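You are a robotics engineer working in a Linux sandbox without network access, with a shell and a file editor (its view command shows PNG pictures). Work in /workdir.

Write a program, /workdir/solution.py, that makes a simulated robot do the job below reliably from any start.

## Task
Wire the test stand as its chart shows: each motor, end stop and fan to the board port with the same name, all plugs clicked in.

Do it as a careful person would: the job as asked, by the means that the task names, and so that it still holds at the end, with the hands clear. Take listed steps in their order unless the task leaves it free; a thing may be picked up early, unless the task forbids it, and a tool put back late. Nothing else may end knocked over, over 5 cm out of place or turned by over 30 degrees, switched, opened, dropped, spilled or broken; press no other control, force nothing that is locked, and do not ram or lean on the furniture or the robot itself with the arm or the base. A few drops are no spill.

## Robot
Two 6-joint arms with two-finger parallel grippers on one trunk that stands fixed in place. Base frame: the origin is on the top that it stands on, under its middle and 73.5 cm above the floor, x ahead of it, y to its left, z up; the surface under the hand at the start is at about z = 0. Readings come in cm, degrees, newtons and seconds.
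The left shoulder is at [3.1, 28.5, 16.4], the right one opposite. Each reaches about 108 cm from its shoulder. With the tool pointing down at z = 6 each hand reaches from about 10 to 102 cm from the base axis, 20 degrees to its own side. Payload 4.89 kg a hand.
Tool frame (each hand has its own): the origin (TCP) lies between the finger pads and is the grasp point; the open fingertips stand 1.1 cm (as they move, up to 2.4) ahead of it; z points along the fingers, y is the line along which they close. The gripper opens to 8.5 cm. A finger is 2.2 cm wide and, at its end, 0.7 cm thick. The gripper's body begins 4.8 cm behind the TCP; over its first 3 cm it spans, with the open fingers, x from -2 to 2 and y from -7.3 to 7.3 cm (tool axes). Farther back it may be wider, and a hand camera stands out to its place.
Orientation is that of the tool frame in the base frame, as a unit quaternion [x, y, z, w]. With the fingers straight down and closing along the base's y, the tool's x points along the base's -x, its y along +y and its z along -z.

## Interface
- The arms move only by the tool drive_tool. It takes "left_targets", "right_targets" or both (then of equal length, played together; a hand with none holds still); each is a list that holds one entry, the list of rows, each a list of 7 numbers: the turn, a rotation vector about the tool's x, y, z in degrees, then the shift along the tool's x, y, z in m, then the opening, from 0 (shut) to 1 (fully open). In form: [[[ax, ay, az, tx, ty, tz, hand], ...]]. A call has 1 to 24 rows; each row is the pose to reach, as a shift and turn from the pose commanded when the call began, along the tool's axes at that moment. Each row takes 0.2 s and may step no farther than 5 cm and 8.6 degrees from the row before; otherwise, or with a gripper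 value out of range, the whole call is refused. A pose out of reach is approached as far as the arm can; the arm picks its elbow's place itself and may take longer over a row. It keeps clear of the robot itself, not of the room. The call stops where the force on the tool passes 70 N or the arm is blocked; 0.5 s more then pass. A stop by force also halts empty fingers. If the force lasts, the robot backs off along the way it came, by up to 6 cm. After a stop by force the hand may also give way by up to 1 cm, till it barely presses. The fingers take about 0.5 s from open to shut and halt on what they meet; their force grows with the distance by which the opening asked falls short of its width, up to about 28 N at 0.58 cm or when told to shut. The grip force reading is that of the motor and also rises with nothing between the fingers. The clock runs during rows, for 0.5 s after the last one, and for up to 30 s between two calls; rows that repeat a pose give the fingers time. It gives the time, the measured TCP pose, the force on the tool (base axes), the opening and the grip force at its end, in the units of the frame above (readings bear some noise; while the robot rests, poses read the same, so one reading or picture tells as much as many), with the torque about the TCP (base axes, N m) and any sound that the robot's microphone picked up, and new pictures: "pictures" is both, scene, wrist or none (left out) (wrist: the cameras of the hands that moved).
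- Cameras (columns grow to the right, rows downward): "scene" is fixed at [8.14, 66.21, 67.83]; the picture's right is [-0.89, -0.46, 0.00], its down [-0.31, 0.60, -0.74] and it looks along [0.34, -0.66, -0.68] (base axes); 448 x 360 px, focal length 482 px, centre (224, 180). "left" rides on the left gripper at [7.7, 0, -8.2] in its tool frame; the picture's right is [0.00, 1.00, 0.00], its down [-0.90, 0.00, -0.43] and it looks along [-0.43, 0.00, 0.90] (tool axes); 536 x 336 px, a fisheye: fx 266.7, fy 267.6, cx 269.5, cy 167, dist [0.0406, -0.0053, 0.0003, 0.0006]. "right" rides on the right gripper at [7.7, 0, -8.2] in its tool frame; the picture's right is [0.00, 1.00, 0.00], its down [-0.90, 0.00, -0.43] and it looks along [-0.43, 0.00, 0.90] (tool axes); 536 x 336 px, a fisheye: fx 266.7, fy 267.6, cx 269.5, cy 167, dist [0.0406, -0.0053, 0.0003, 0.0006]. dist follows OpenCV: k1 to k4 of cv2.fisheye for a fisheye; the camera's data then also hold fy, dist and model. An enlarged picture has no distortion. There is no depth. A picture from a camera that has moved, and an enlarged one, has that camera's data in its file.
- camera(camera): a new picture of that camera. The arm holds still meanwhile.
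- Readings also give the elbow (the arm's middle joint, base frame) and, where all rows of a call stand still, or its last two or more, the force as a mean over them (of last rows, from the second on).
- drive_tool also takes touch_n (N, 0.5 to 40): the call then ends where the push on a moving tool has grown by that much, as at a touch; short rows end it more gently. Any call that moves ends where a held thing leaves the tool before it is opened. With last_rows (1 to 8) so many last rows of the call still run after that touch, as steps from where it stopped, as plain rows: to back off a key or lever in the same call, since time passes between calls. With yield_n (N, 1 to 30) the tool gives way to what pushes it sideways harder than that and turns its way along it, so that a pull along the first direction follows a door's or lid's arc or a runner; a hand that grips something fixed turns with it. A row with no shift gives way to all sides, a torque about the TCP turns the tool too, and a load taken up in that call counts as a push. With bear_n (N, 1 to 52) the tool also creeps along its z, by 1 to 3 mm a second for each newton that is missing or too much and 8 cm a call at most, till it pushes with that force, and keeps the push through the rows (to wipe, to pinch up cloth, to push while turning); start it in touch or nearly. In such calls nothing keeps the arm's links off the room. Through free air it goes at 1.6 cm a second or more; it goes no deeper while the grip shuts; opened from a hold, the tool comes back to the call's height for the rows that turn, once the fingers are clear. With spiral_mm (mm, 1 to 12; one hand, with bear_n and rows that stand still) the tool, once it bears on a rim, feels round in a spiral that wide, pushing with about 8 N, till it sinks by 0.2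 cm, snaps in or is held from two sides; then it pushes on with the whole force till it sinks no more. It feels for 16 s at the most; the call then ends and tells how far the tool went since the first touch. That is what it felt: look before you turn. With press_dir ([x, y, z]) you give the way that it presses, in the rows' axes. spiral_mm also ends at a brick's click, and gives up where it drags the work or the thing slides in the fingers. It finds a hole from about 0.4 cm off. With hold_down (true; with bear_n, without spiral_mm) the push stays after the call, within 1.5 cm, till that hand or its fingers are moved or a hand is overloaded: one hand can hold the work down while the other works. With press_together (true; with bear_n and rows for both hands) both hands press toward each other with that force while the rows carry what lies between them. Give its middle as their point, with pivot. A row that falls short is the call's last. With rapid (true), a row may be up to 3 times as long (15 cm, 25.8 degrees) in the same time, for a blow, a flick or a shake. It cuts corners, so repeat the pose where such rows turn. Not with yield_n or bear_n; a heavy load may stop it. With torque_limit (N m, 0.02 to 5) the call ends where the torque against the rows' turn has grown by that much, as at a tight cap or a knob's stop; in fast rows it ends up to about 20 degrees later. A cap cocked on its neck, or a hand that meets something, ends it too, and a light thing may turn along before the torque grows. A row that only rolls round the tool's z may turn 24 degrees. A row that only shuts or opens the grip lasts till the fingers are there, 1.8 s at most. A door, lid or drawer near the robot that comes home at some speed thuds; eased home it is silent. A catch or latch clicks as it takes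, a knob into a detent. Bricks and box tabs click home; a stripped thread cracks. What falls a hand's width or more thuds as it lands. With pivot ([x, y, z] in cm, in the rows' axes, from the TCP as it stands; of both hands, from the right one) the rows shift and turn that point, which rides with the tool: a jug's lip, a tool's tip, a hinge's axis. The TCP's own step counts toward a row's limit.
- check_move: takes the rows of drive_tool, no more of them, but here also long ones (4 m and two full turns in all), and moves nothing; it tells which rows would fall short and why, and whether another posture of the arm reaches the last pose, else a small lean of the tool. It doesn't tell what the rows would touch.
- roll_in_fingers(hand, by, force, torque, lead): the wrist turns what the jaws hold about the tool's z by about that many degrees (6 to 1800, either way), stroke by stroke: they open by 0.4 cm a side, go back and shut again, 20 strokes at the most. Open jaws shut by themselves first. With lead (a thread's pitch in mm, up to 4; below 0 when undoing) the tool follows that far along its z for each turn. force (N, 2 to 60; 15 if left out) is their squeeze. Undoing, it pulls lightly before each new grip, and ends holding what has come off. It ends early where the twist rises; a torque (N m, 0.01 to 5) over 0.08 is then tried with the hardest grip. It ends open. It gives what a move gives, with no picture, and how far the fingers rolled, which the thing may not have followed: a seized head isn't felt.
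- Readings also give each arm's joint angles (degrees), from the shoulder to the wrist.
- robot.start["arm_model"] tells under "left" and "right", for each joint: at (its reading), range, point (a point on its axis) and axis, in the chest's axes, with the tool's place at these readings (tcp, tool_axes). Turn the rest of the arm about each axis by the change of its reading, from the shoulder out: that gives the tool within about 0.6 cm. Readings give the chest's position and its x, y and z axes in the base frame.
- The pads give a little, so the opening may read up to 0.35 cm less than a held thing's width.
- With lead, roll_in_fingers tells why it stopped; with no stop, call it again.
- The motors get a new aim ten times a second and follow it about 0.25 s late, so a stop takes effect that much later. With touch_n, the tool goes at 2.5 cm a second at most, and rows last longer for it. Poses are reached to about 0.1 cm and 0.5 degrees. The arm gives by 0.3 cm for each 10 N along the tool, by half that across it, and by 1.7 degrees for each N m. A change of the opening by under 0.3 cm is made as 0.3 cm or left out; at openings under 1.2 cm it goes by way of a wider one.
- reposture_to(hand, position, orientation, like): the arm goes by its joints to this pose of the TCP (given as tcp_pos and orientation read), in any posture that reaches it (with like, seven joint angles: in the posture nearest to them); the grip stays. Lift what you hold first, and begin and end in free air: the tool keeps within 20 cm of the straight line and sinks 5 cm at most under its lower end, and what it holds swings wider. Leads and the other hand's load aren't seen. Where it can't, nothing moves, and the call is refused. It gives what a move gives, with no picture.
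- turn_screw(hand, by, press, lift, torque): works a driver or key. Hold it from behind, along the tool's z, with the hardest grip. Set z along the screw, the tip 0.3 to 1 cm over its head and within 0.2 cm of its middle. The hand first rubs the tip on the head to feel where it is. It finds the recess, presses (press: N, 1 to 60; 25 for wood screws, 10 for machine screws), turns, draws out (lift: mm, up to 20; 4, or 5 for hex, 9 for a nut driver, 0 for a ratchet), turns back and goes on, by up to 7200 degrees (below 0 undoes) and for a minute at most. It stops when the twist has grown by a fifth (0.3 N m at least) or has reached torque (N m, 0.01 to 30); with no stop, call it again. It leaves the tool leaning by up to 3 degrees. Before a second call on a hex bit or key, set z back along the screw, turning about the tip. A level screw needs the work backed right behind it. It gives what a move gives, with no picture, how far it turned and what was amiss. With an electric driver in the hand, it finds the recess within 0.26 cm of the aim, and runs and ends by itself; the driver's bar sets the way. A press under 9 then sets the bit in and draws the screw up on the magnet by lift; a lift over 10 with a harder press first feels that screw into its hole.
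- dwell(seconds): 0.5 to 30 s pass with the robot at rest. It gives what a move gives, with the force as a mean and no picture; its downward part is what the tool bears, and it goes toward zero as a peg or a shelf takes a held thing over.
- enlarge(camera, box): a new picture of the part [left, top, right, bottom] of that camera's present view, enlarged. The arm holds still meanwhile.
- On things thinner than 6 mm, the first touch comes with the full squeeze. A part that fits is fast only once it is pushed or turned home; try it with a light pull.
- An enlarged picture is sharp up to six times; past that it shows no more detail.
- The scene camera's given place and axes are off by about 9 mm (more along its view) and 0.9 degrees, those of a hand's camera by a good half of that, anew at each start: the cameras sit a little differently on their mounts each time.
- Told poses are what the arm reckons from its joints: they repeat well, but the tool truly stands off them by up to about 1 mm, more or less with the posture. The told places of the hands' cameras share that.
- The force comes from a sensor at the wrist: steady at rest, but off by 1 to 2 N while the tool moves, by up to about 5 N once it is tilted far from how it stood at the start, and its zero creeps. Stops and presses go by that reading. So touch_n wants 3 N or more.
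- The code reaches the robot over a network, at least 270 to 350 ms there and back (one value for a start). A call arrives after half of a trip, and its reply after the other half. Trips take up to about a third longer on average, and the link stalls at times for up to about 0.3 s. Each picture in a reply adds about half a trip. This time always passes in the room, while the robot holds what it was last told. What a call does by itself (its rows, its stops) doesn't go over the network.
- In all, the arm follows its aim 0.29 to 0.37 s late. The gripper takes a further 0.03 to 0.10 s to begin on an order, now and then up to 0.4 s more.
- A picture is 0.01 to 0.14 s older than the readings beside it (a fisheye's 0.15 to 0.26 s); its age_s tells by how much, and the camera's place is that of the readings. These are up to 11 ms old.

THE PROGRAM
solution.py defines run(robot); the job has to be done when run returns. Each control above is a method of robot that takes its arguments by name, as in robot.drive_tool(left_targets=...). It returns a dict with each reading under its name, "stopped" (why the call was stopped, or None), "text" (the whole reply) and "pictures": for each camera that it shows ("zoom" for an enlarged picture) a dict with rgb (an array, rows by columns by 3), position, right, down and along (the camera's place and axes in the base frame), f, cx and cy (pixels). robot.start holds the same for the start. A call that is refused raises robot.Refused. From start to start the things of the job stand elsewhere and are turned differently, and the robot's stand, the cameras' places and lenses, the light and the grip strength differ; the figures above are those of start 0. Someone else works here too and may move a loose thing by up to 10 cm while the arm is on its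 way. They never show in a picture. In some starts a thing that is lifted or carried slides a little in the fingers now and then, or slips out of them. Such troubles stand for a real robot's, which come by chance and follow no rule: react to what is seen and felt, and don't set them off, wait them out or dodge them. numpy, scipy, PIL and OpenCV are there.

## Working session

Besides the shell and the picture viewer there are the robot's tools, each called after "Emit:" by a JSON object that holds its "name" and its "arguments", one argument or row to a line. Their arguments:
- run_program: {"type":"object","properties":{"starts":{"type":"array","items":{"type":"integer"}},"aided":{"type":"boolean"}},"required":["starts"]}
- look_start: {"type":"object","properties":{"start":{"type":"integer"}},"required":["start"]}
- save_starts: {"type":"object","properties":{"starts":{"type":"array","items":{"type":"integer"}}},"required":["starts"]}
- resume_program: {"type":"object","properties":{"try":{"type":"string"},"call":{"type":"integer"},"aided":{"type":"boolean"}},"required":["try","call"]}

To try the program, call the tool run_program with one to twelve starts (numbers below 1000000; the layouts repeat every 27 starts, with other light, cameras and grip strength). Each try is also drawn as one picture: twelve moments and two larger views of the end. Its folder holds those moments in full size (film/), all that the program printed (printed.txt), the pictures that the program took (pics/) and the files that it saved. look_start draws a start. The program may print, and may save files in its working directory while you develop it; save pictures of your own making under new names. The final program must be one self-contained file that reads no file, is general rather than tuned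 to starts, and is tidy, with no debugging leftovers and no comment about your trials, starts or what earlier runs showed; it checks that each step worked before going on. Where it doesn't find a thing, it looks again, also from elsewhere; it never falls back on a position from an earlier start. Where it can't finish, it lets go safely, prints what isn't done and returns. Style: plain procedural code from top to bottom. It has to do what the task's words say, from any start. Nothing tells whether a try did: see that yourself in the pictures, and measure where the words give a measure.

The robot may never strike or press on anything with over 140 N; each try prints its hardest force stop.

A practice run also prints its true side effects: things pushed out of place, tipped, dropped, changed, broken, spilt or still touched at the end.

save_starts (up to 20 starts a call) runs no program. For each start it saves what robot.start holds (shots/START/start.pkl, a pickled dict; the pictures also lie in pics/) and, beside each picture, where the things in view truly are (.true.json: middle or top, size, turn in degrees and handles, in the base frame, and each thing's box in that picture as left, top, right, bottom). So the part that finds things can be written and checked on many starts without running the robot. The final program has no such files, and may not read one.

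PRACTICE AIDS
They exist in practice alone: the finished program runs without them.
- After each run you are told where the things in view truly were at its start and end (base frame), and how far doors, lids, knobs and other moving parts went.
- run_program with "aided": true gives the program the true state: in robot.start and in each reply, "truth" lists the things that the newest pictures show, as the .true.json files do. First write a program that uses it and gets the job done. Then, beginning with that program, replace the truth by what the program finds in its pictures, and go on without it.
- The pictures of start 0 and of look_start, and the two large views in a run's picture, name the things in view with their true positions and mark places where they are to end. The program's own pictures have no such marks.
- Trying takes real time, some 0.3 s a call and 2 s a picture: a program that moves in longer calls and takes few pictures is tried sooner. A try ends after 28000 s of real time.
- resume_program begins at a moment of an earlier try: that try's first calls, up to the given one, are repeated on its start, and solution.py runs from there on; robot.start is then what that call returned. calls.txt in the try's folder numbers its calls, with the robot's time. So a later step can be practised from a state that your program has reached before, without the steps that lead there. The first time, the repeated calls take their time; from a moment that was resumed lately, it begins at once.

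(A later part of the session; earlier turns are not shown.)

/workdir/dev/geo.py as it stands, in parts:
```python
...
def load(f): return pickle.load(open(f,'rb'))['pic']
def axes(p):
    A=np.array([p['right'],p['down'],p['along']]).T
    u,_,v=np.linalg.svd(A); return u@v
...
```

View /workdir/v/a.png

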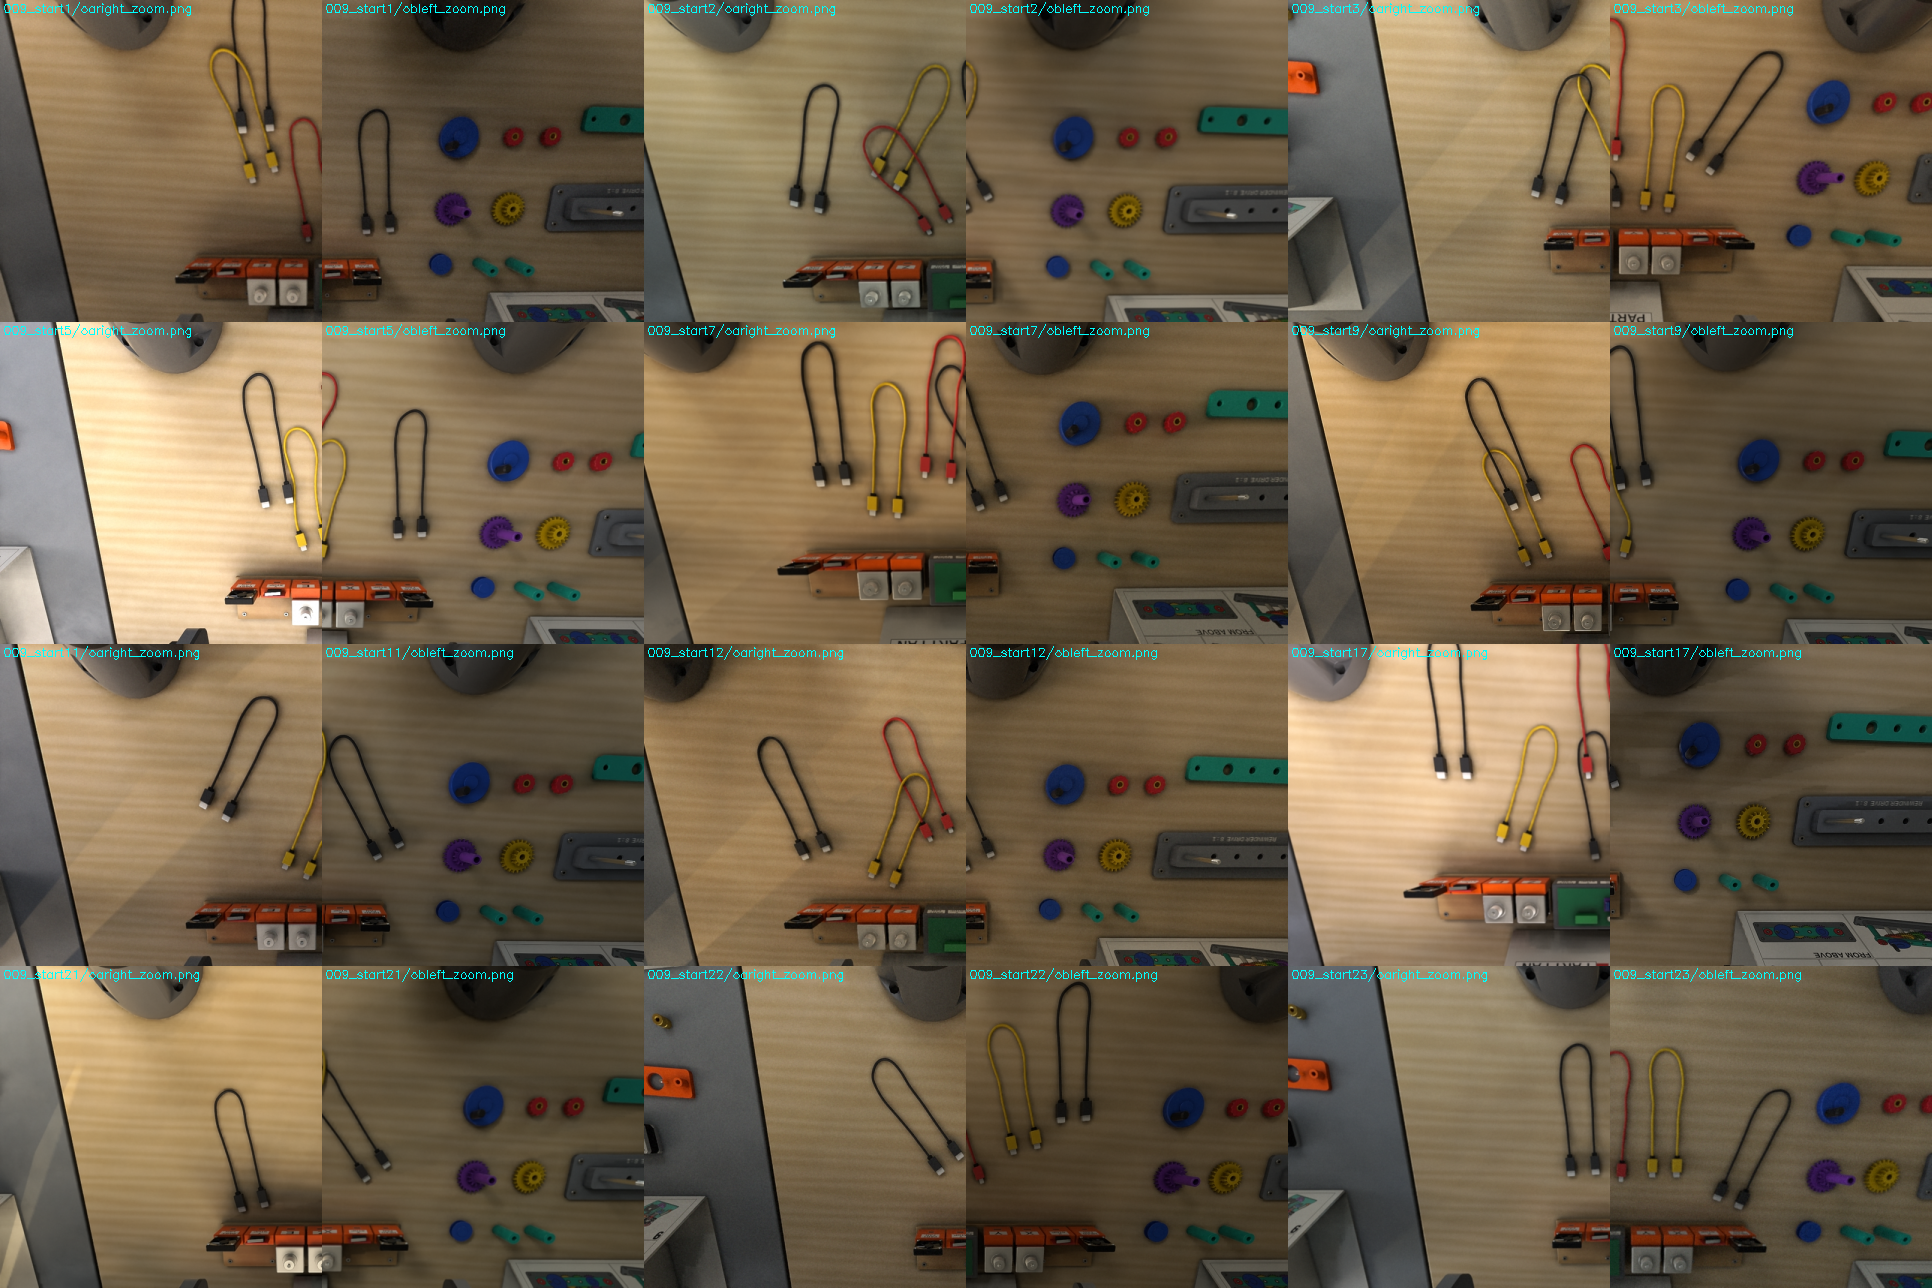

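View /workdir/v/b.png

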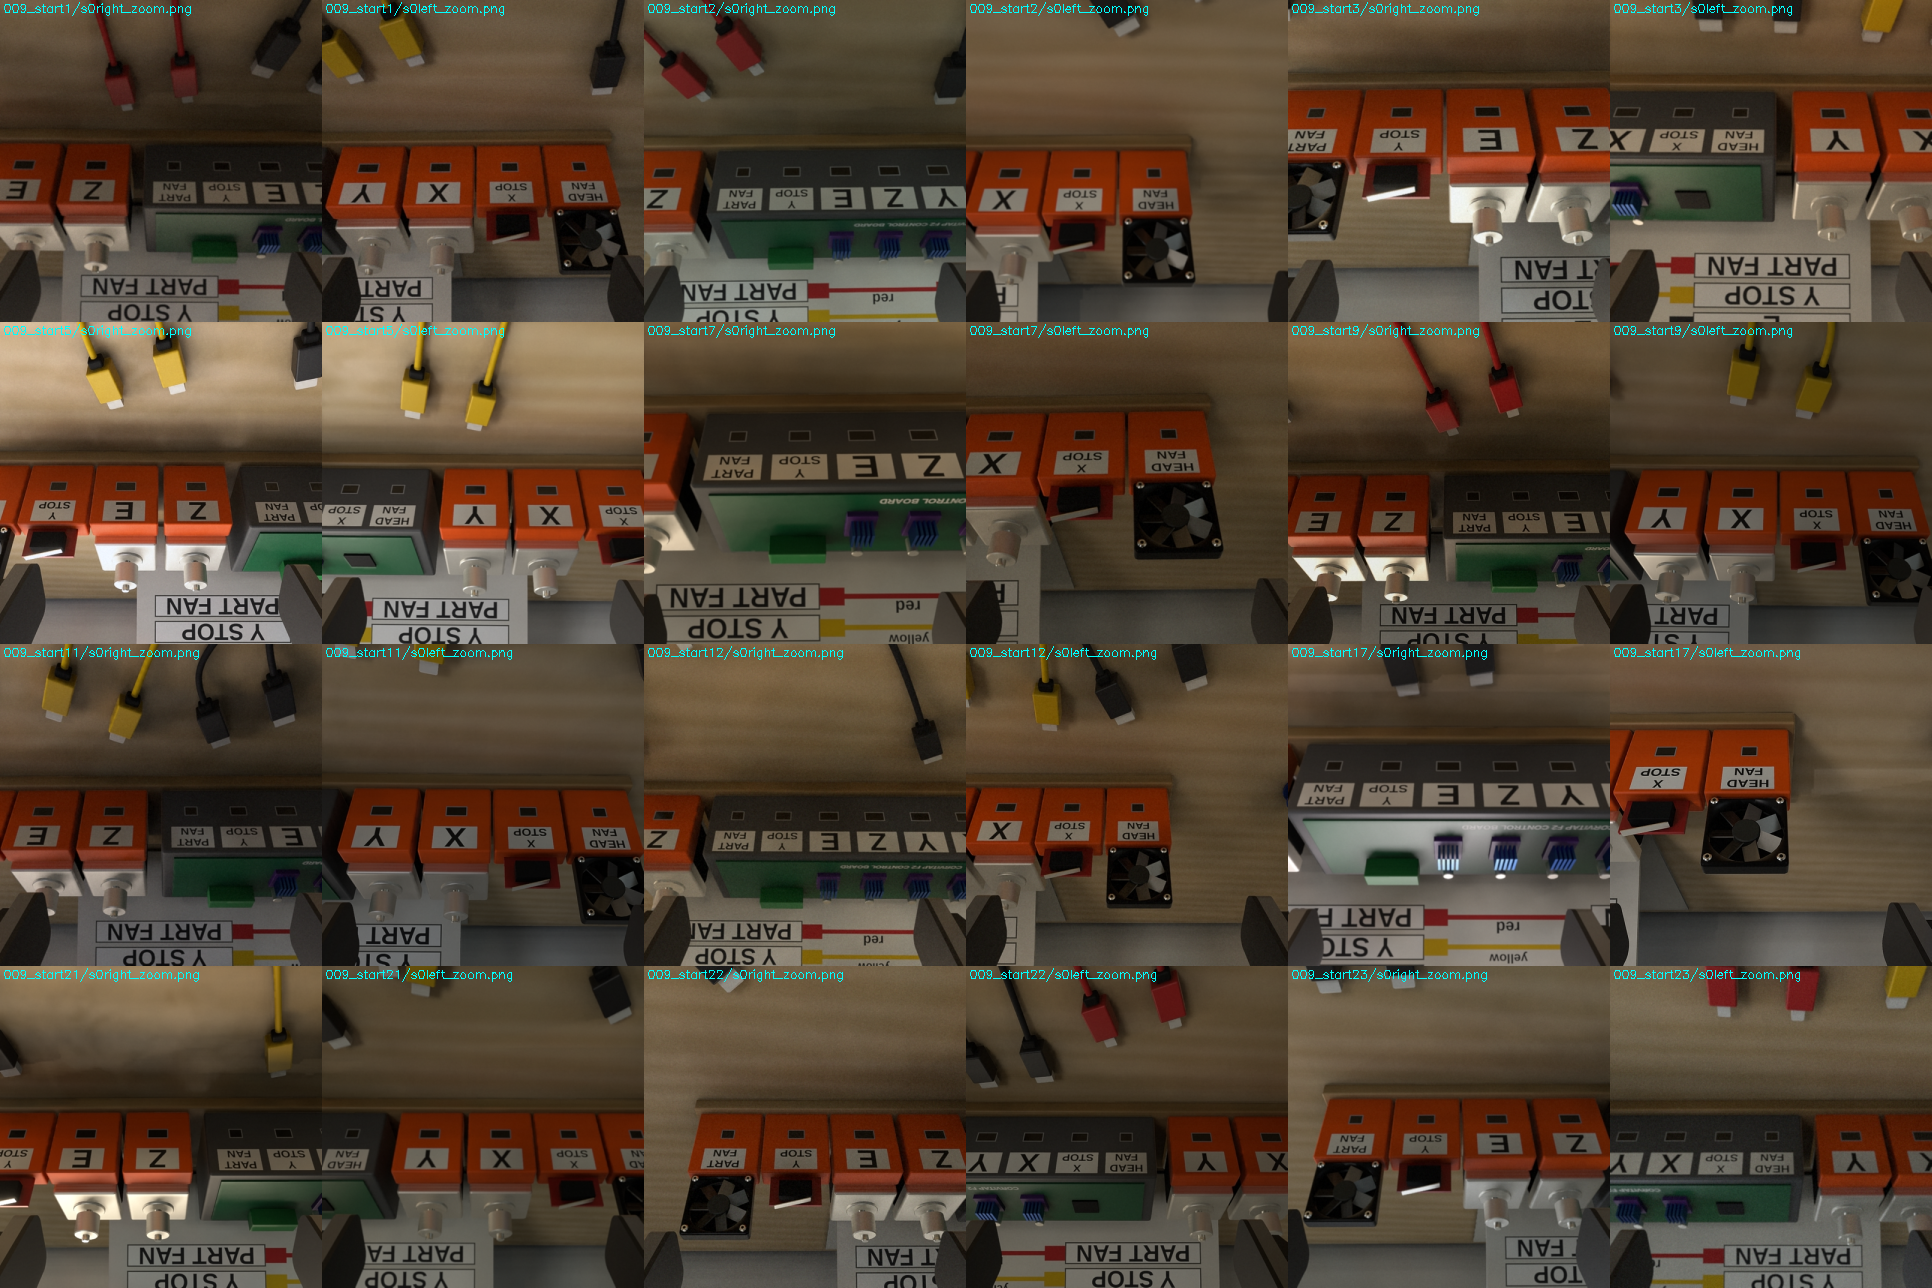

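```bash
cd /workdir/dev; cat > p1.py <<'EOF'
"""Wires the test stand: every lead from its bracket to the board port of the same name.

Lengths are in cm. The stand's frame has x into its face, y to the left and its origin on
the top, under the middle of the face. A plug's frame has its origin in the middle of the
body and x towards the nose.
"""
import itertools

import cv2
import numpy as np
from scipy import ndimage
from scipy.spatial.transform import Rotation

SIDE = {"left": 1, "right": -1}

# The chart, and the ports from left to right.
CHART = {"HEAD FAN": "red", "X STOP": "yellow", "X": "black", "Y": "black",
         "Z": "black", "E": "black", "Y STOP": "yellow", "PART FAN": "red"}
BOARD_Y = [11.2, 8.0, 4.8, 1.6, -1.6, -4.8, -8.0, -11.2]
BRACKET_Y = [30.4, 25.8, 21.2, 16.4, -16.4, -21.2, -25.8, -30.4]
PORTS = list(zip(BOARD_Y + BRACKET_Y, 2 * list(CHART.values())))
PORT_Z = 3.0
RIM_WIDTH = {"red": 0.83, "yellow": 1.07, "black": 1.31}
RIM_HEIGHT = 0.71
LABEL_WIDTH, LABEL_HEIGHT, LABEL_Z = 2.72, 1.63, 5.1

# The leads.
COLOURS = ("black", "red", "yellow")
BODY = np.array([1.0, 0.7, 0.6])
NOSE_WIDTH = {"red": 0.68, "yellow": 0.92, "black": 1.16}
NOSE_HEIGHT = 0.56
NOSE_END = 1.9
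COLLAR_END = -1.4
CORD_RADIUS = 0.18
CORD_LENGTH = 30.0

# The hands.
FULL_OPENING = 8.5
FINGERTIP = 2.35
FINGER_WIDTH, FINGER_THICKNESS = 2.2, 0.7
CAMERA_PLACE = np.array([7.7, 0.0, -8.2])
CAMERA_AXIS = np.array([-0.429, 0.0, 0.903])
LEAN = 14.0
UP = np.array([0.0, 0.0, 1.0])


# ---------------------------------------------------------------- geometry

def turn(axis, degrees):
    return Rotation.from_euler(axis, degrees, degrees=True).as_matrix()


def spin(vector):
    return Rotation.from_rotvec(vector).as_matrix()


def unit(v):
    return v / (np.linalg.norm(v, axis=-1, keepdims=True) + 1e-12)


def ramp(v, low, high):
    return np.clip((v - low) / (high - low), 0.0, 1.0)


def wrap(degrees):
    return (degrees + 180.0) % 360.0 - 180.0


def heading(axes):
    return float(np.degrees(np.arctan2(axes[1, 0], axes[0, 0])))


def tool_axes(yaw=0.0, lean=0.0, roll=0.0):
    """Fingers down, then rolled, leant back from the heading and turned to it."""
    return turn("z", yaw) @ turn("x", roll) @ turn("y", 180.0 - lean)


def robust_fit(residuals, start, spread, noise, centre=None):
    """One linearised fit that discounts outliers, with a normal prior of the given spread."""
    centre = start if centre is None else centre
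    first = residuals(start)
    slopes = np.array([(residuals(start + 1e-3 * s * e) - first) / 1e-3
                       for s, e in zip(spread, np.eye(len(start)))]).T
    step = np.zeros(len(start))
    for width in (20, 10, 5, 3, 2, 2, 2, 2):
        weight = 1 / (noise ** 2 + ((first + slopes @ step) / width) ** 2)
        normal = slopes.T @ (slopes * weight[:, None]) + np.eye(len(start))
        step = -np.linalg.solve(normal, slopes.T @ (weight * first) + (start - centre) / spread)
    return start + step * spread


# ---------------------------------------------------------------- cameras

def camera(picture):
    """A picture with its camera, in the base frame as the robot tells it."""
    u, _, v = np.linalg.svd(np.array([picture["right"], picture["down"], picture["along"]]).T)
    return {"rgb": picture["rgb"], "place": np.array(picture["position"], float), "axes": u @ v,
            "focal": np.array([picture["f"], picture.get("fy", picture["f"])]),
            "centre": np.array([picture["cx"], picture["cy"]]) - 0.5,
            "dist": picture.get("dist") if picture.get("model") == "fisheye" else None}


def remount(cam, error):
    """The camera shifted and turned along its own axes."""
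    return dict(cam, place=cam["place"] + cam["axes"] @ error[:3], axes=cam["axes"] @ spin(error[3:]))


def seen_from(cam, origin, axes):
    """The camera in another frame."""
    return dict(cam, place=(cam["place"] - origin) @ axes, axes=axes.T @ cam["axes"])


def project(cam, points):
    q = (points - cam["place"]) @ cam["axes"]
    if cam["dist"] is None:
        flat = q[..., :2] / np.maximum(q[..., 2:], 1e-3)
    else:
        angle = np.arctan2(np.linalg.norm(q[..., :2], axis=-1, keepdims=True), q[..., 2:])
        flat = unit(q[..., :2]) * angle * np.polyval([*cam["dist"][::-1], 1.0], angle ** 2)
    return cam["centre"] + cam["focal"] * flat


def in_picture(cam, pixels, margin=1):
    size = np.array(cam["rgb"].shape[1::-1])
    return ((pixels >= margin) & (pixels <= size - 1 - margin)).all(-1)


def sample(image, pixels):
    """Values of an image at an array of (column, row)."""
    rows = pixels.reshape(-1, pixels.shape[-2], 2).astype(np.float32)
    values = cv2.remap(image, rows, None, cv2.INTER_LINEAR, borderMode=cv2.BORDER_REPLICATE)
    return values.reshape(pixels.shape[:-1] + image.shape[2:])


def brightness(cam):
    grey = cv2.cvtColor(cam["rgb"].astype(np.float32), cv2.COLOR_RGB2GRAY)
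    return cv2.GaussianBlur(grey, (0, 0), 0.7)


def find_edges(cam, image, points, along, outward, reach, least, ridge=0.0):
    """Looks across a model's edges for a fall in the image, or for a light line of half width `ridge`.

    Gives the pixels found, the directions searched and which of them are sound.
    """
    pixels = project(cam, points)
    tangent = unit(project(cam, points + 0.01 * along) - pixels)
    normal = tangent[:, ::-1] * [-1, 1]
    normal *= np.sign(((project(cam, points + 0.01 * outward) - pixels) * normal).sum(1, keepdims=True))
    gap = int(round(2 * ridge)) if ridge else 2
    offsets = np.arange(-int(2 * reach) - gap, int(2 * reach) + gap + 1) / 2
    line = pixels[:, None] + offsets[:, None] * normal[:, None]
    profile = np.mean([sample(image, line + k * tangent[:, None]) for k in range(-2, 3)], 0)
    inner, outer = profile[:, :-2 * gap], profile[:, 2 * gap:]
    score = profile[:, gap:-gap] - np.maximum(inner, outer) if ridge else inner - outer
    offsets = offsets[gap:-gap]
    best = (score * np.exp(-0.5 * (offsets / reach) ** 2)).argmax(1).clip(1, len(offsets) - 2)
    before, peak, after = (score[np.arange(len(best)), best + k] for k in (-1, 0, 1))
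    shift = offsets[best] + (0.25 * (after - before) / np.maximum(2 * peak - before - after, 1e-6)).clip(-1, 1)
    sound = (peak > least) & (abs(shift) < reach - 0.5) & in_picture(cam, line).all(1)
    return pixels + shift[:, None] * normal, normal, sound


# ---------------------------------------------------------------- the stand

def face_outlines(rectangles, count):
    """Points on the sides of rectangles (y, z, width, height) in the face, with their directions."""
    points, along, outward = [], [], []
    for (y, z, width, height), sign, t in itertools.product(rectangles, (1, -1), np.linspace(-0.75, 0.75, count)):
        points += [[0, y + sign * width / 2, z + t * height / 2], [0, y + t * width / 2, z + sign * height / 2]]
        along += [[0, 0, 1], [0, 1, 0]]
        outward += [[0, sign, 0], [0, 0, sign]]
    return np.array(points, float), np.array(along, float), np.array(outward, float)


def label_outlines(ys, count=7):
    return face_outlines([(y, LABEL_Z, LABEL_WIDTH, LABEL_HEIGHT) for y in ys], count)


def locate_stand(cams):
    """Rough (x, y, z, yaw) of the stand from its orange brackets and green board, or None."""
    brackets = np.array([[0, y + d, z] for y in BRACKET_Y for d in (-1.6, 1.6) for z in (1.8, 3.8, 5.8)])
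    beside = np.array([[0, y, z] for y in (-34.0, -12.4, 12.4, 34.0) for z in (2.0, 3.0, 4.0)])
    board = np.array([[x, y, 6.5] for x in (1.0, 4.5) for y in np.arange(-11, 12, 2)])
    marks = []
    for cam in cams:
        r, g, b = cv2.GaussianBlur(cam["rgb"].astype(np.float32) + 4, (0, 0), 1).transpose(2, 0, 1)
        marks.append((ramp(r / g, 1.6, 2.2) * ramp(g / b, 1.1, 1.5), ramp(g / r, 1.05, 1.4)))
    places = np.stack(np.meshgrid(np.arange(32, 58, 0.4), np.arange(-24, 24, 0.4), [0.0]), -1).reshape(-1, 1, 3)
    best, found = 0.5, None
    for yaw in range(-12, 13, 2):
        score = 0
        for points, mark, weight in ((brackets, 0, 1.0), (beside, 0, -0.5), (board, 1, 0.4)):
            world = places + points @ turn("z", yaw).T
            values = [sample(m[mark], project(cam, world)) for cam, m in zip(cams, marks)]
            score = score + weight * np.mean(values, (0, 2))
        if score.max() > best:
            best, found = score.max(), np.array([*places[score.argmax(), 0], yaw])
    return found


def label_offset(cam):
    """By how much the labels in a picture stand off their expected places, along the face."""
    points, _, outward = label_outlines(BOARD_Y + BRACKET_Y, 3)
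    shown = in_picture(cam, project(cam, points), 20)
    points, outward = points[shown], outward[shown]
    steps = np.arange(-1.5, 1.51, 0.05)
    shifts = np.stack(np.meshgrid([0.0], steps, steps), -1).reshape(-1, 1, 3)
    image = np.log(brightness(cam) + 10)
    inner, outer = (sample(image, project(cam, shifts + points + d * outward)) for d in (-0.1, 0.1))
    return shifts[np.clip(inner - outer, -0.3, 0.3).mean(1).argmax(), 0]


def calibrate(cams, stand):
    """Fits the stand's pose and the camera's mounting error to the labels in several pictures.

    Gives both, with the share of the labels' edges that agree.
    """
    points, along, outward = label_outlines(BOARD_Y + BRACKET_Y)
    images = [np.log(brightness(cam) + 10) for cam in cams]
    spread = np.array([2, 2, 0.03, 3] + 3 * [0.5] + 3 * [0.01] + len(cams) * (3 * [0.004] + 3 * [0.0001]))
    x = centre = np.r_[stand, np.zeros(len(spread) - 4)]

    def views(x):
        return [seen_from(remount(cam, x[4:10] + x[10 + 6 * i:16 + 6 * i]), x[:3], turn("z", x[3]))
                for i, cam in enumerate(cams)]

    def residuals(x):
        return np.concatenate([((project(cam, points[sound]) - pixels[sound]) * normal[sound]).sum(1)
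                               for cam, (pixels, normal, sound) in zip(views(x), found)])

    for reach in (6, 5, 3, 3):
        found = [find_edges(cam, image, points + (label_offset(cam) if reach == 6 else 0), along, outward, reach, 0.08)
                 for cam, image in zip(views(x), images)]
        x = robust_fit(residuals, x, spread, 0.5, centre)
    shown = sum(in_picture(cam, project(cam, points), 5).sum() for cam in views(x))
    return x[:4], x[4:10], (abs(residuals(x)) < 1).sum() / max(shown, 1)

EOF
cat > t4.py <<'EOF'
import pickle,sys,time
exec(open('p1.py').read())
np.set_printoptions(suppress=True,precision=3,linewidth=170)
def L(f): return camera(pickle.load(open(f,'rb'))['pic'])
out={}
for s in [1,2,3,5,7,9,11,12,17,21,22,23]:
    D=f'../runs/009_start{s}/'; t=time.time()
    st=locate_stand([L(D+'o_left.pkl'),L(D+'o_right.pkl')])
    print(s,st,round(time.time()-t,1))
    for h in SIDE:
        a,b,c=calibrate([L(D+f's{k}{h}_zoom.pkl') for k in range(4)],st)
        print('   ',a,b,round(c,2)); out[s,h]=(a,b)
pickle.dump(out,open('cal009.pkl','wb'))
EOF
time python3 t4.py
```

```text
1 [43.6 -2.   0.   0. ] 1.7
    [43.733 -1.94  -0.042  0.657] [-0.014 -0.063  0.04  -0.001  0.001  0.003] 0.94
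    [43.462 -1.963  0.004  0.148] [ 0.008 -0.09  -0.061 -0.009 -0.001 -0.013] 0.94
2 [44.8 -2.   0.   0. ] 1.6
    [44.059 -2.419  0.187  0.943] [ 0.25  -1.429 -0.654 -0.057 -0.018  0.011] 0.46
    [43.79  -2.74  -0.063  1.135] [ 0.122 -0.565 -0.54  -0.023 -0.001 -0.006] 0.34
3 [39.6 -6.4  0.   0. ] 1.6
    [40.965 -5.038 -0.139 12.712] [-0.607 -1.463 -2.322 -0.049  0.146 -0.128] 0.2
    [ 43.639  -5.709  -0.206 -10.553] [ 0.382 -0.111 -0.027  0.013 -0.03   0.142] 0.18
5 [44. -2.  0. -2.] 1.6
    [43.461 -1.968 -0.029 -0.143] [-0.198 -0.032 -0.068 -0.002 -0.004 -0.002] 0.98
    [43.43  -1.906  0.012  0.139] [ 0.009  0.362 -0.578  0.003  0.002 -0.01 ] 1.0
7 [39.6  3.2  0.   2. ] 1.6
    [38.454  2.971 -0.086 -0.01 ] [ 0.234 -0.038  0.142  0.003 -0.01   0.01 ] 1.01
    [41.582  1.751 -0.111 -7.285] [-0.925  2.608 -0.823  0.085 -0.06   0.109] 0.09
9 [44.   3.6  0.   0. ] 1.6
    [43.42   2.926  0.011 -0.239] [-0.383  0.081  0.791  0.008 -0.008 -0.003] 0.99
    [43.44   3.058  0.032  0.174] [ 0.116 -0.385 -0.188  0.001 -0.011 -0.001] 0.99
11 [44.8 -2.   0.   0. ] 1.6
    [48.762 -0.139 -0.153 10.76 ] [ 0.272 -1.158 -0.087 -0.069  0.08  -0.1  ] 0.25
    [ 47.582  -5.446  -0.01  -14.287] [-1.808  0.137 -1.015 -0.009 -0.096  0.158] 0.23
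12 [44.   7.6  0.   0. ] 1.6
    [43.555  8.061 -0.084  0.156] [ 0.138 -0.04  -0.557 -0.003 -0.001 -0.002] 1.0
    [43.486  8.041 -0.007 -0.275] [ 0.261 -0.398 -1.182 -0.008 -0.008 -0.006] 0.99
17 [40.   1.2  0.   0. ] 1.6
    [43.976  3.947 -0.071  8.587] [ 1.375 -0.149 -0.366  0.032  0.048 -0.12 ] 0.25
    [ 39.872   0.077  -0.218 -11.92 ] [ 0.815  0.497 -1.727  0.037 -0.148  0.144] 0.16
21 [44.8 -2.   0.   0. ] 1.7
    [45.038 -1.337 -0.096  3.123] [ 0.986  0.144 -0.717 -0.006 -0.02  -0.036] 0.43
    [47.323 -4.261 -0.064 -7.96 ] [-0.485 -0.39  -0.799 -0.052 -0.091  0.065] 0.22
22 [ 44.  -12.4   0.    0. ] 1.6
    [ 43.484 -12.151   0.011  -0.137] [ 0.125 -0.217 -0.722 -0.001  0.008  0.008] 0.99
    [ 43.502 -12.084  -0.002  -0.029] [-0.262 -0.124  0.334  0.011  0.009 -0.002] 0.98
23 [ 43.6 -11.6   0.    0. ] 1.7
    [ 43.43  -12.087  -0.073  -0.103] [-0.251 -0.506  0.268 -0.012 -0.005  0.007] 0.95
    [ 44.229 -11.521   0.063  -0.694] [-0.014  0.354 -0.441 -0.032  0.014  0.001] 0.34
real	0m22.954s
user	0m21.882s
sys	0m1.809s
```

```bash
cd /workdir && ls && ls dev && cat dev/p1.py
```

```text
dev
pics
runs
shots
solution.py
start0
v
base0.py
cal009.pkl
geo.py
mont.py
p1.py
t1.py
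t2.py
t3.py
t4.py
x_ba.npy
"""Wires the test stand: every lead from its bracket to the board port of the same name.

Lengths are in cm. The stand's frame has x into its face, y to the left and its origin on
the top, under the middle of the face. A plug's frame has its origin in the middle of the
body and x towards the nose.
"""
import itertools

import cv2
import numpy as np
from scipy import ndimage
from scipy.spatial.transform import Rotation

SIDE = {"left": 1, "right": -1}

# The chart, and the ports from left to right.
CHART = {"HEAD FAN": "red", "X STOP": "yellow", "X": "black", "Y": "black",
         "Z": "black", "E": "black", "Y STOP": "yellow", "PART FAN": "red"}
BOARD_Y = [11.2, 8.0, 4.8, 1.6, -1.6, -4.8, -8.0, -11.2]
BRACKET_Y = [30.4, 25.8, 21.2, 16.4, -16.4, -21.2, -25.8, -30.4]
PORTS = list(zip(BOARD_Y + BRACKET_Y, 2 * list(CHART.values())))
PORT_Z = 3.0
RIM_WIDTH = {"red": 0.83, "yellow": 1.07, "black": 1.31}
RIM_HEIGHT = 0.71
LABEL_WIDTH, LABEL_HEIGHT, LABEL_Z = 2.72, 1.63, 5.1

# The leads.
COLOURS = ("black", "red", "yellow")
BODY = np.array([1.0, 0.7, 0.6])
NOSE_WIDTH = {"red": 0.68, "yellow": 0.92, "black": 1.16}
NOSE_HEIGHT = 0.56
NOSE_END = 1.9
COLLAR_END = -1.4
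CORD_RADIUS = 0.18
CORD_LENGTH = 30.0

# The hands.
FULL_OPENING = 8.5
FINGERTIP = 2.35
FINGER_WIDTH, FINGER_THICKNESS = 2.2, 0.7
CAMERA_PLACE = np.array([7.7, 0.0, -8.2])
CAMERA_AXIS = np.array([-0.429, 0.0, 0.903])
LEAN = 14.0
UP = np.array([0.0, 0.0, 1.0])


# ---------------------------------------------------------------- geometry

def turn(axis, degrees):
    return Rotation.from_euler(axis, degrees, degrees=True).as_matrix()


def spin(vector):
    return Rotation.from_rotvec(vector).as_matrix()


def unit(v):
    return v / (np.linalg.norm(v, axis=-1, keepdims=True) + 1e-12)


def ramp(v, low, high):
    return np.clip((v - low) / (high - low), 0.0, 1.0)


def wrap(degrees):
    return (degrees + 180.0) % 360.0 - 180.0


def heading(axes):
    return float(np.degrees(np.arctan2(axes[1, 0], axes[0, 0])))


def tool_axes(yaw=0.0, lean=0.0, roll=0.0):
    """Fingers down, then rolled, leant back from the heading and turned to it."""
    return turn("z", yaw) @ turn("x", roll) @ turn("y", 180.0 - lean)


def robust_fit(residuals, start, spread, noise, centre=None):
    """One linearised fit that discounts outliers, with a normal prior of the given spread."""
    centre = start if centre is None else centre
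    first = residuals(start)
    slopes = np.array([(residuals(start + 1e-3 * s * e) - first) / 1e-3
                       for s, e in zip(spread, np.eye(len(start)))]).T
    step = np.zeros(len(start))
    for width in (20, 10, 5, 3, 2, 2, 2, 2):
        weight = 1 / (noise ** 2 + ((first + slopes @ step) / width) ** 2)
        normal = slopes.T @ (slopes * weight[:, None]) + np.eye(len(start))
        step = -np.linalg.solve(normal, slopes.T @ (weight * first) + (start - centre) / spread)
    return start + step * spread


# ---------------------------------------------------------------- cameras

def camera(picture):
    """A picture with its camera, in the base frame as the robot tells it."""
    u, _, v = np.linalg.svd(np.array([picture["right"], picture["down"], picture["along"]]).T)
    return {"rgb": picture["rgb"], "place": np.array(picture["position"], float), "axes": u @ v,
            "focal": np.array([picture["f"], picture.get("fy", picture["f"])]),
            "centre": np.array([picture["cx"], picture["cy"]]) - 0.5,
            "dist": picture.get("dist") if picture.get("model") == "fisheye" else None}


def remount(cam, error):
    """The camera shifted and turned along its own axes."""
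    return dict(cam, place=cam["place"] + cam["axes"] @ error[:3], axes=cam["axes"] @ spin(error[3:]))


def seen_from(cam, origin, axes):
    """The camera in another frame."""
    return dict(cam, place=(cam["place"] - origin) @ axes, axes=axes.T @ cam["axes"])


def project(cam, points):
    q = (points - cam["place"]) @ cam["axes"]
    if cam["dist"] is None:
        flat = q[..., :2] / np.maximum(q[..., 2:], 1e-3)
    else:
        angle = np.arctan2(np.linalg.norm(q[..., :2], axis=-1, keepdims=True), q[..., 2:])
        flat = unit(q[..., :2]) * angle * np.polyval([*cam["dist"][::-1], 1.0], angle ** 2)
    return cam["centre"] + cam["focal"] * flat


def in_picture(cam, pixels, margin=1):
    size = np.array(cam["rgb"].shape[1::-1])
    return ((pixels >= margin) & (pixels <= size - 1 - margin)).all(-1)


def sample(image, pixels):
    """Values of an image at an array of (column, row)."""
    rows = pixels.reshape(-1, pixels.shape[-2], 2).astype(np.float32)
    values = cv2.remap(image, rows, None, cv2.INTER_LINEAR, borderMode=cv2.BORDER_REPLICATE)
    return values.reshape(pixels.shape[:-1] + image.shape[2:])


def brightness(cam):
    grey = cv2.cvtColor(cam["rgb"].astype(np.float32), cv2.COLOR_RGB2GRAY)
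    return cv2.GaussianBlur(grey, (0, 0), 0.7)


def find_edges(cam, image, points, along, outward, reach, least, ridge=0.0):
    """Looks across a model's edges for a fall in the image, or for a light line of half width `ridge`.

    Gives the pixels found, the directions searched and which of them are sound.
    """
    pixels = project(cam, points)
    tangent = unit(project(cam, points + 0.01 * along) - pixels)
    normal = tangent[:, ::-1] * [-1, 1]
    normal *= np.sign(((project(cam, points + 0.01 * outward) - pixels) * normal).sum(1, keepdims=True))
    gap = int(round(2 * ridge)) if ridge else 2
    offsets = np.arange(-int(2 * reach) - gap, int(2 * reach) + gap + 1) / 2
    line = pixels[:, None] + offsets[:, None] * normal[:, None]
    profile = np.mean([sample(image, line + k * tangent[:, None]) for k in range(-2, 3)], 0)
    inner, outer = profile[:, :-2 * gap], profile[:, 2 * gap:]
    score = profile[:, gap:-gap] - np.maximum(inner, outer) if ridge else inner - outer
    offsets = offsets[gap:-gap]
    best = (score * np.exp(-0.5 * (offsets / reach) ** 2)).argmax(1).clip(1, len(offsets) - 2)
    before, peak, after = (score[np.arange(len(best)), best + k] for k in (-1, 0, 1))
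    shift = offsets[best] + (0.25 * (after - before) / np.maximum(2 * peak - before - after, 1e-6)).clip(-1, 1)
    sound = (peak > least) & (abs(shift) < reach - 0.5) & in_picture(cam, line).all(1)
    return pixels + shift[:, None] * normal, normal, sound


# ---------------------------------------------------------------- the stand

def face_outlines(rectangles, count):
    """Points on the sides of rectangles (y, z, width, height) in the face, with their directions."""
    points, along, outward = [], [], []
    for (y, z, width, height), sign, t in itertools.product(rectangles, (1, -1), np.linspace(-0.75, 0.75, count)):
        points += [[0, y + sign * width / 2, z + t * height / 2], [0, y + t * width / 2, z + sign * height / 2]]
        along += [[0, 0, 1], [0, 1, 0]]
        outward += [[0, sign, 0], [0, 0, sign]]
    return np.array(points, float), np.array(along, float), np.array(outward, float)


def label_outlines(ys, count=7):
    return face_outlines([(y, LABEL_Z, LABEL_WIDTH, LABEL_HEIGHT) for y in ys], count)


def locate_stand(cams):
    """Rough (x, y, z, yaw) of the stand from its orange brackets and green board, or None."""
    brackets = np.array([[0, y + d, z] for y in BRACKET_Y for d in (-1.6, 1.6) for z in (1.8, 3.8, 5.8)])
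    beside = np.array([[0, y, z] for y in (-34.0, -12.4, 12.4, 34.0) for z in (2.0, 3.0, 4.0)])
    board = np.array([[x, y, 6.5] for x in (1.0, 4.5) for y in np.arange(-11, 12, 2)])
    marks = []
    for cam in cams:
        r, g, b = cv2.GaussianBlur(cam["rgb"].astype(np.float32) + 4, (0, 0), 1).transpose(2, 0, 1)
        marks.append((ramp(r / g, 1.6, 2.2) * ramp(g / b, 1.1, 1.5), ramp(g / r, 1.05, 1.4)))
    places = np.stack(np.meshgrid(np.arange(32, 58, 0.4), np.arange(-24, 24, 0.4), [0.0]), -1).reshape(-1, 1, 3)
    best, found = 0.5, None
    for yaw in range(-12, 13, 2):
        score = 0
        for points, mark, weight in ((brackets, 0, 1.0), (beside, 0, -0.5), (board, 1, 0.4)):
            world = places + points @ turn("z", yaw).T
            values = [sample(m[mark], project(cam, world)) for cam, m in zip(cams, marks)]
            score = score + weight * np.mean(values, (0, 2))
        if score.max() > best:
            best, found = score.max(), np.array([*places[score.argmax(), 0], yaw])
    return found


def label_offset(cam):
    """By how much the labels in a picture stand off their expected places, along the face."""
    points, _, outward = label_outlines(BOARD_Y + BRACKET_Y, 3)
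    shown = in_picture(cam, project(cam, points), 20)
    points, outward = points[shown], outward[shown]
    steps = np.arange(-1.5, 1.51, 0.05)
    shifts = np.stack(np.meshgrid([0.0], steps, steps), -1).reshape(-1, 1, 3)
    image = np.log(brightness(cam) + 10)
    inner, outer = (sample(image, project(cam, shifts + points + d * outward)) for d in (-0.1, 0.1))
    return shifts[np.clip(inner - outer, -0.3, 0.3).mean(1).argmax(), 0]


def calibrate(cams, stand):
    """Fits the stand's pose and the camera's mounting error to the labels in several pictures.

    Gives both, with the share of the labels' edges that agree.
    """
    points, along, outward = label_outlines(BOARD_Y + BRACKET_Y)
    images = [np.log(brightness(cam) + 10) for cam in cams]
    spread = np.array([2, 2, 0.03, 3] + 3 * [0.5] + 3 * [0.01] + len(cams) * (3 * [0.004] + 3 * [0.0001]))
    x = centre = np.r_[stand, np.zeros(len(spread) - 4)]

    def views(x):
        return [seen_from(remount(cam, x[4:10] + x[10 + 6 * i:16 + 6 * i]), x[:3], turn("z", x[3]))
                for i, cam in enumerate(cams)]

    def residuals(x):
        return np.concatenate([((project(cam, points[sound]) - pixels[sound]) * normal[sound]).sum(1)
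                               for cam, (pixels, normal, sound) in zip(views(x), found)])

    for reach in (6, 5, 3, 3):
        found = [find_edges(cam, image, points + (label_offset(cam) if reach == 6 else 0), along, outward, reach, 0.08)
                 for cam, image in zip(views(x), images)]
        x = robust_fit(residuals, x, spread, 0.5, centre)
    shown = sum(in_picture(cam, project(cam, points), 5).sum() for cam in views(x))
    return x[:4], x[4:10], (abs(residuals(x)) < 1).sum() / max(shown, 1)
```

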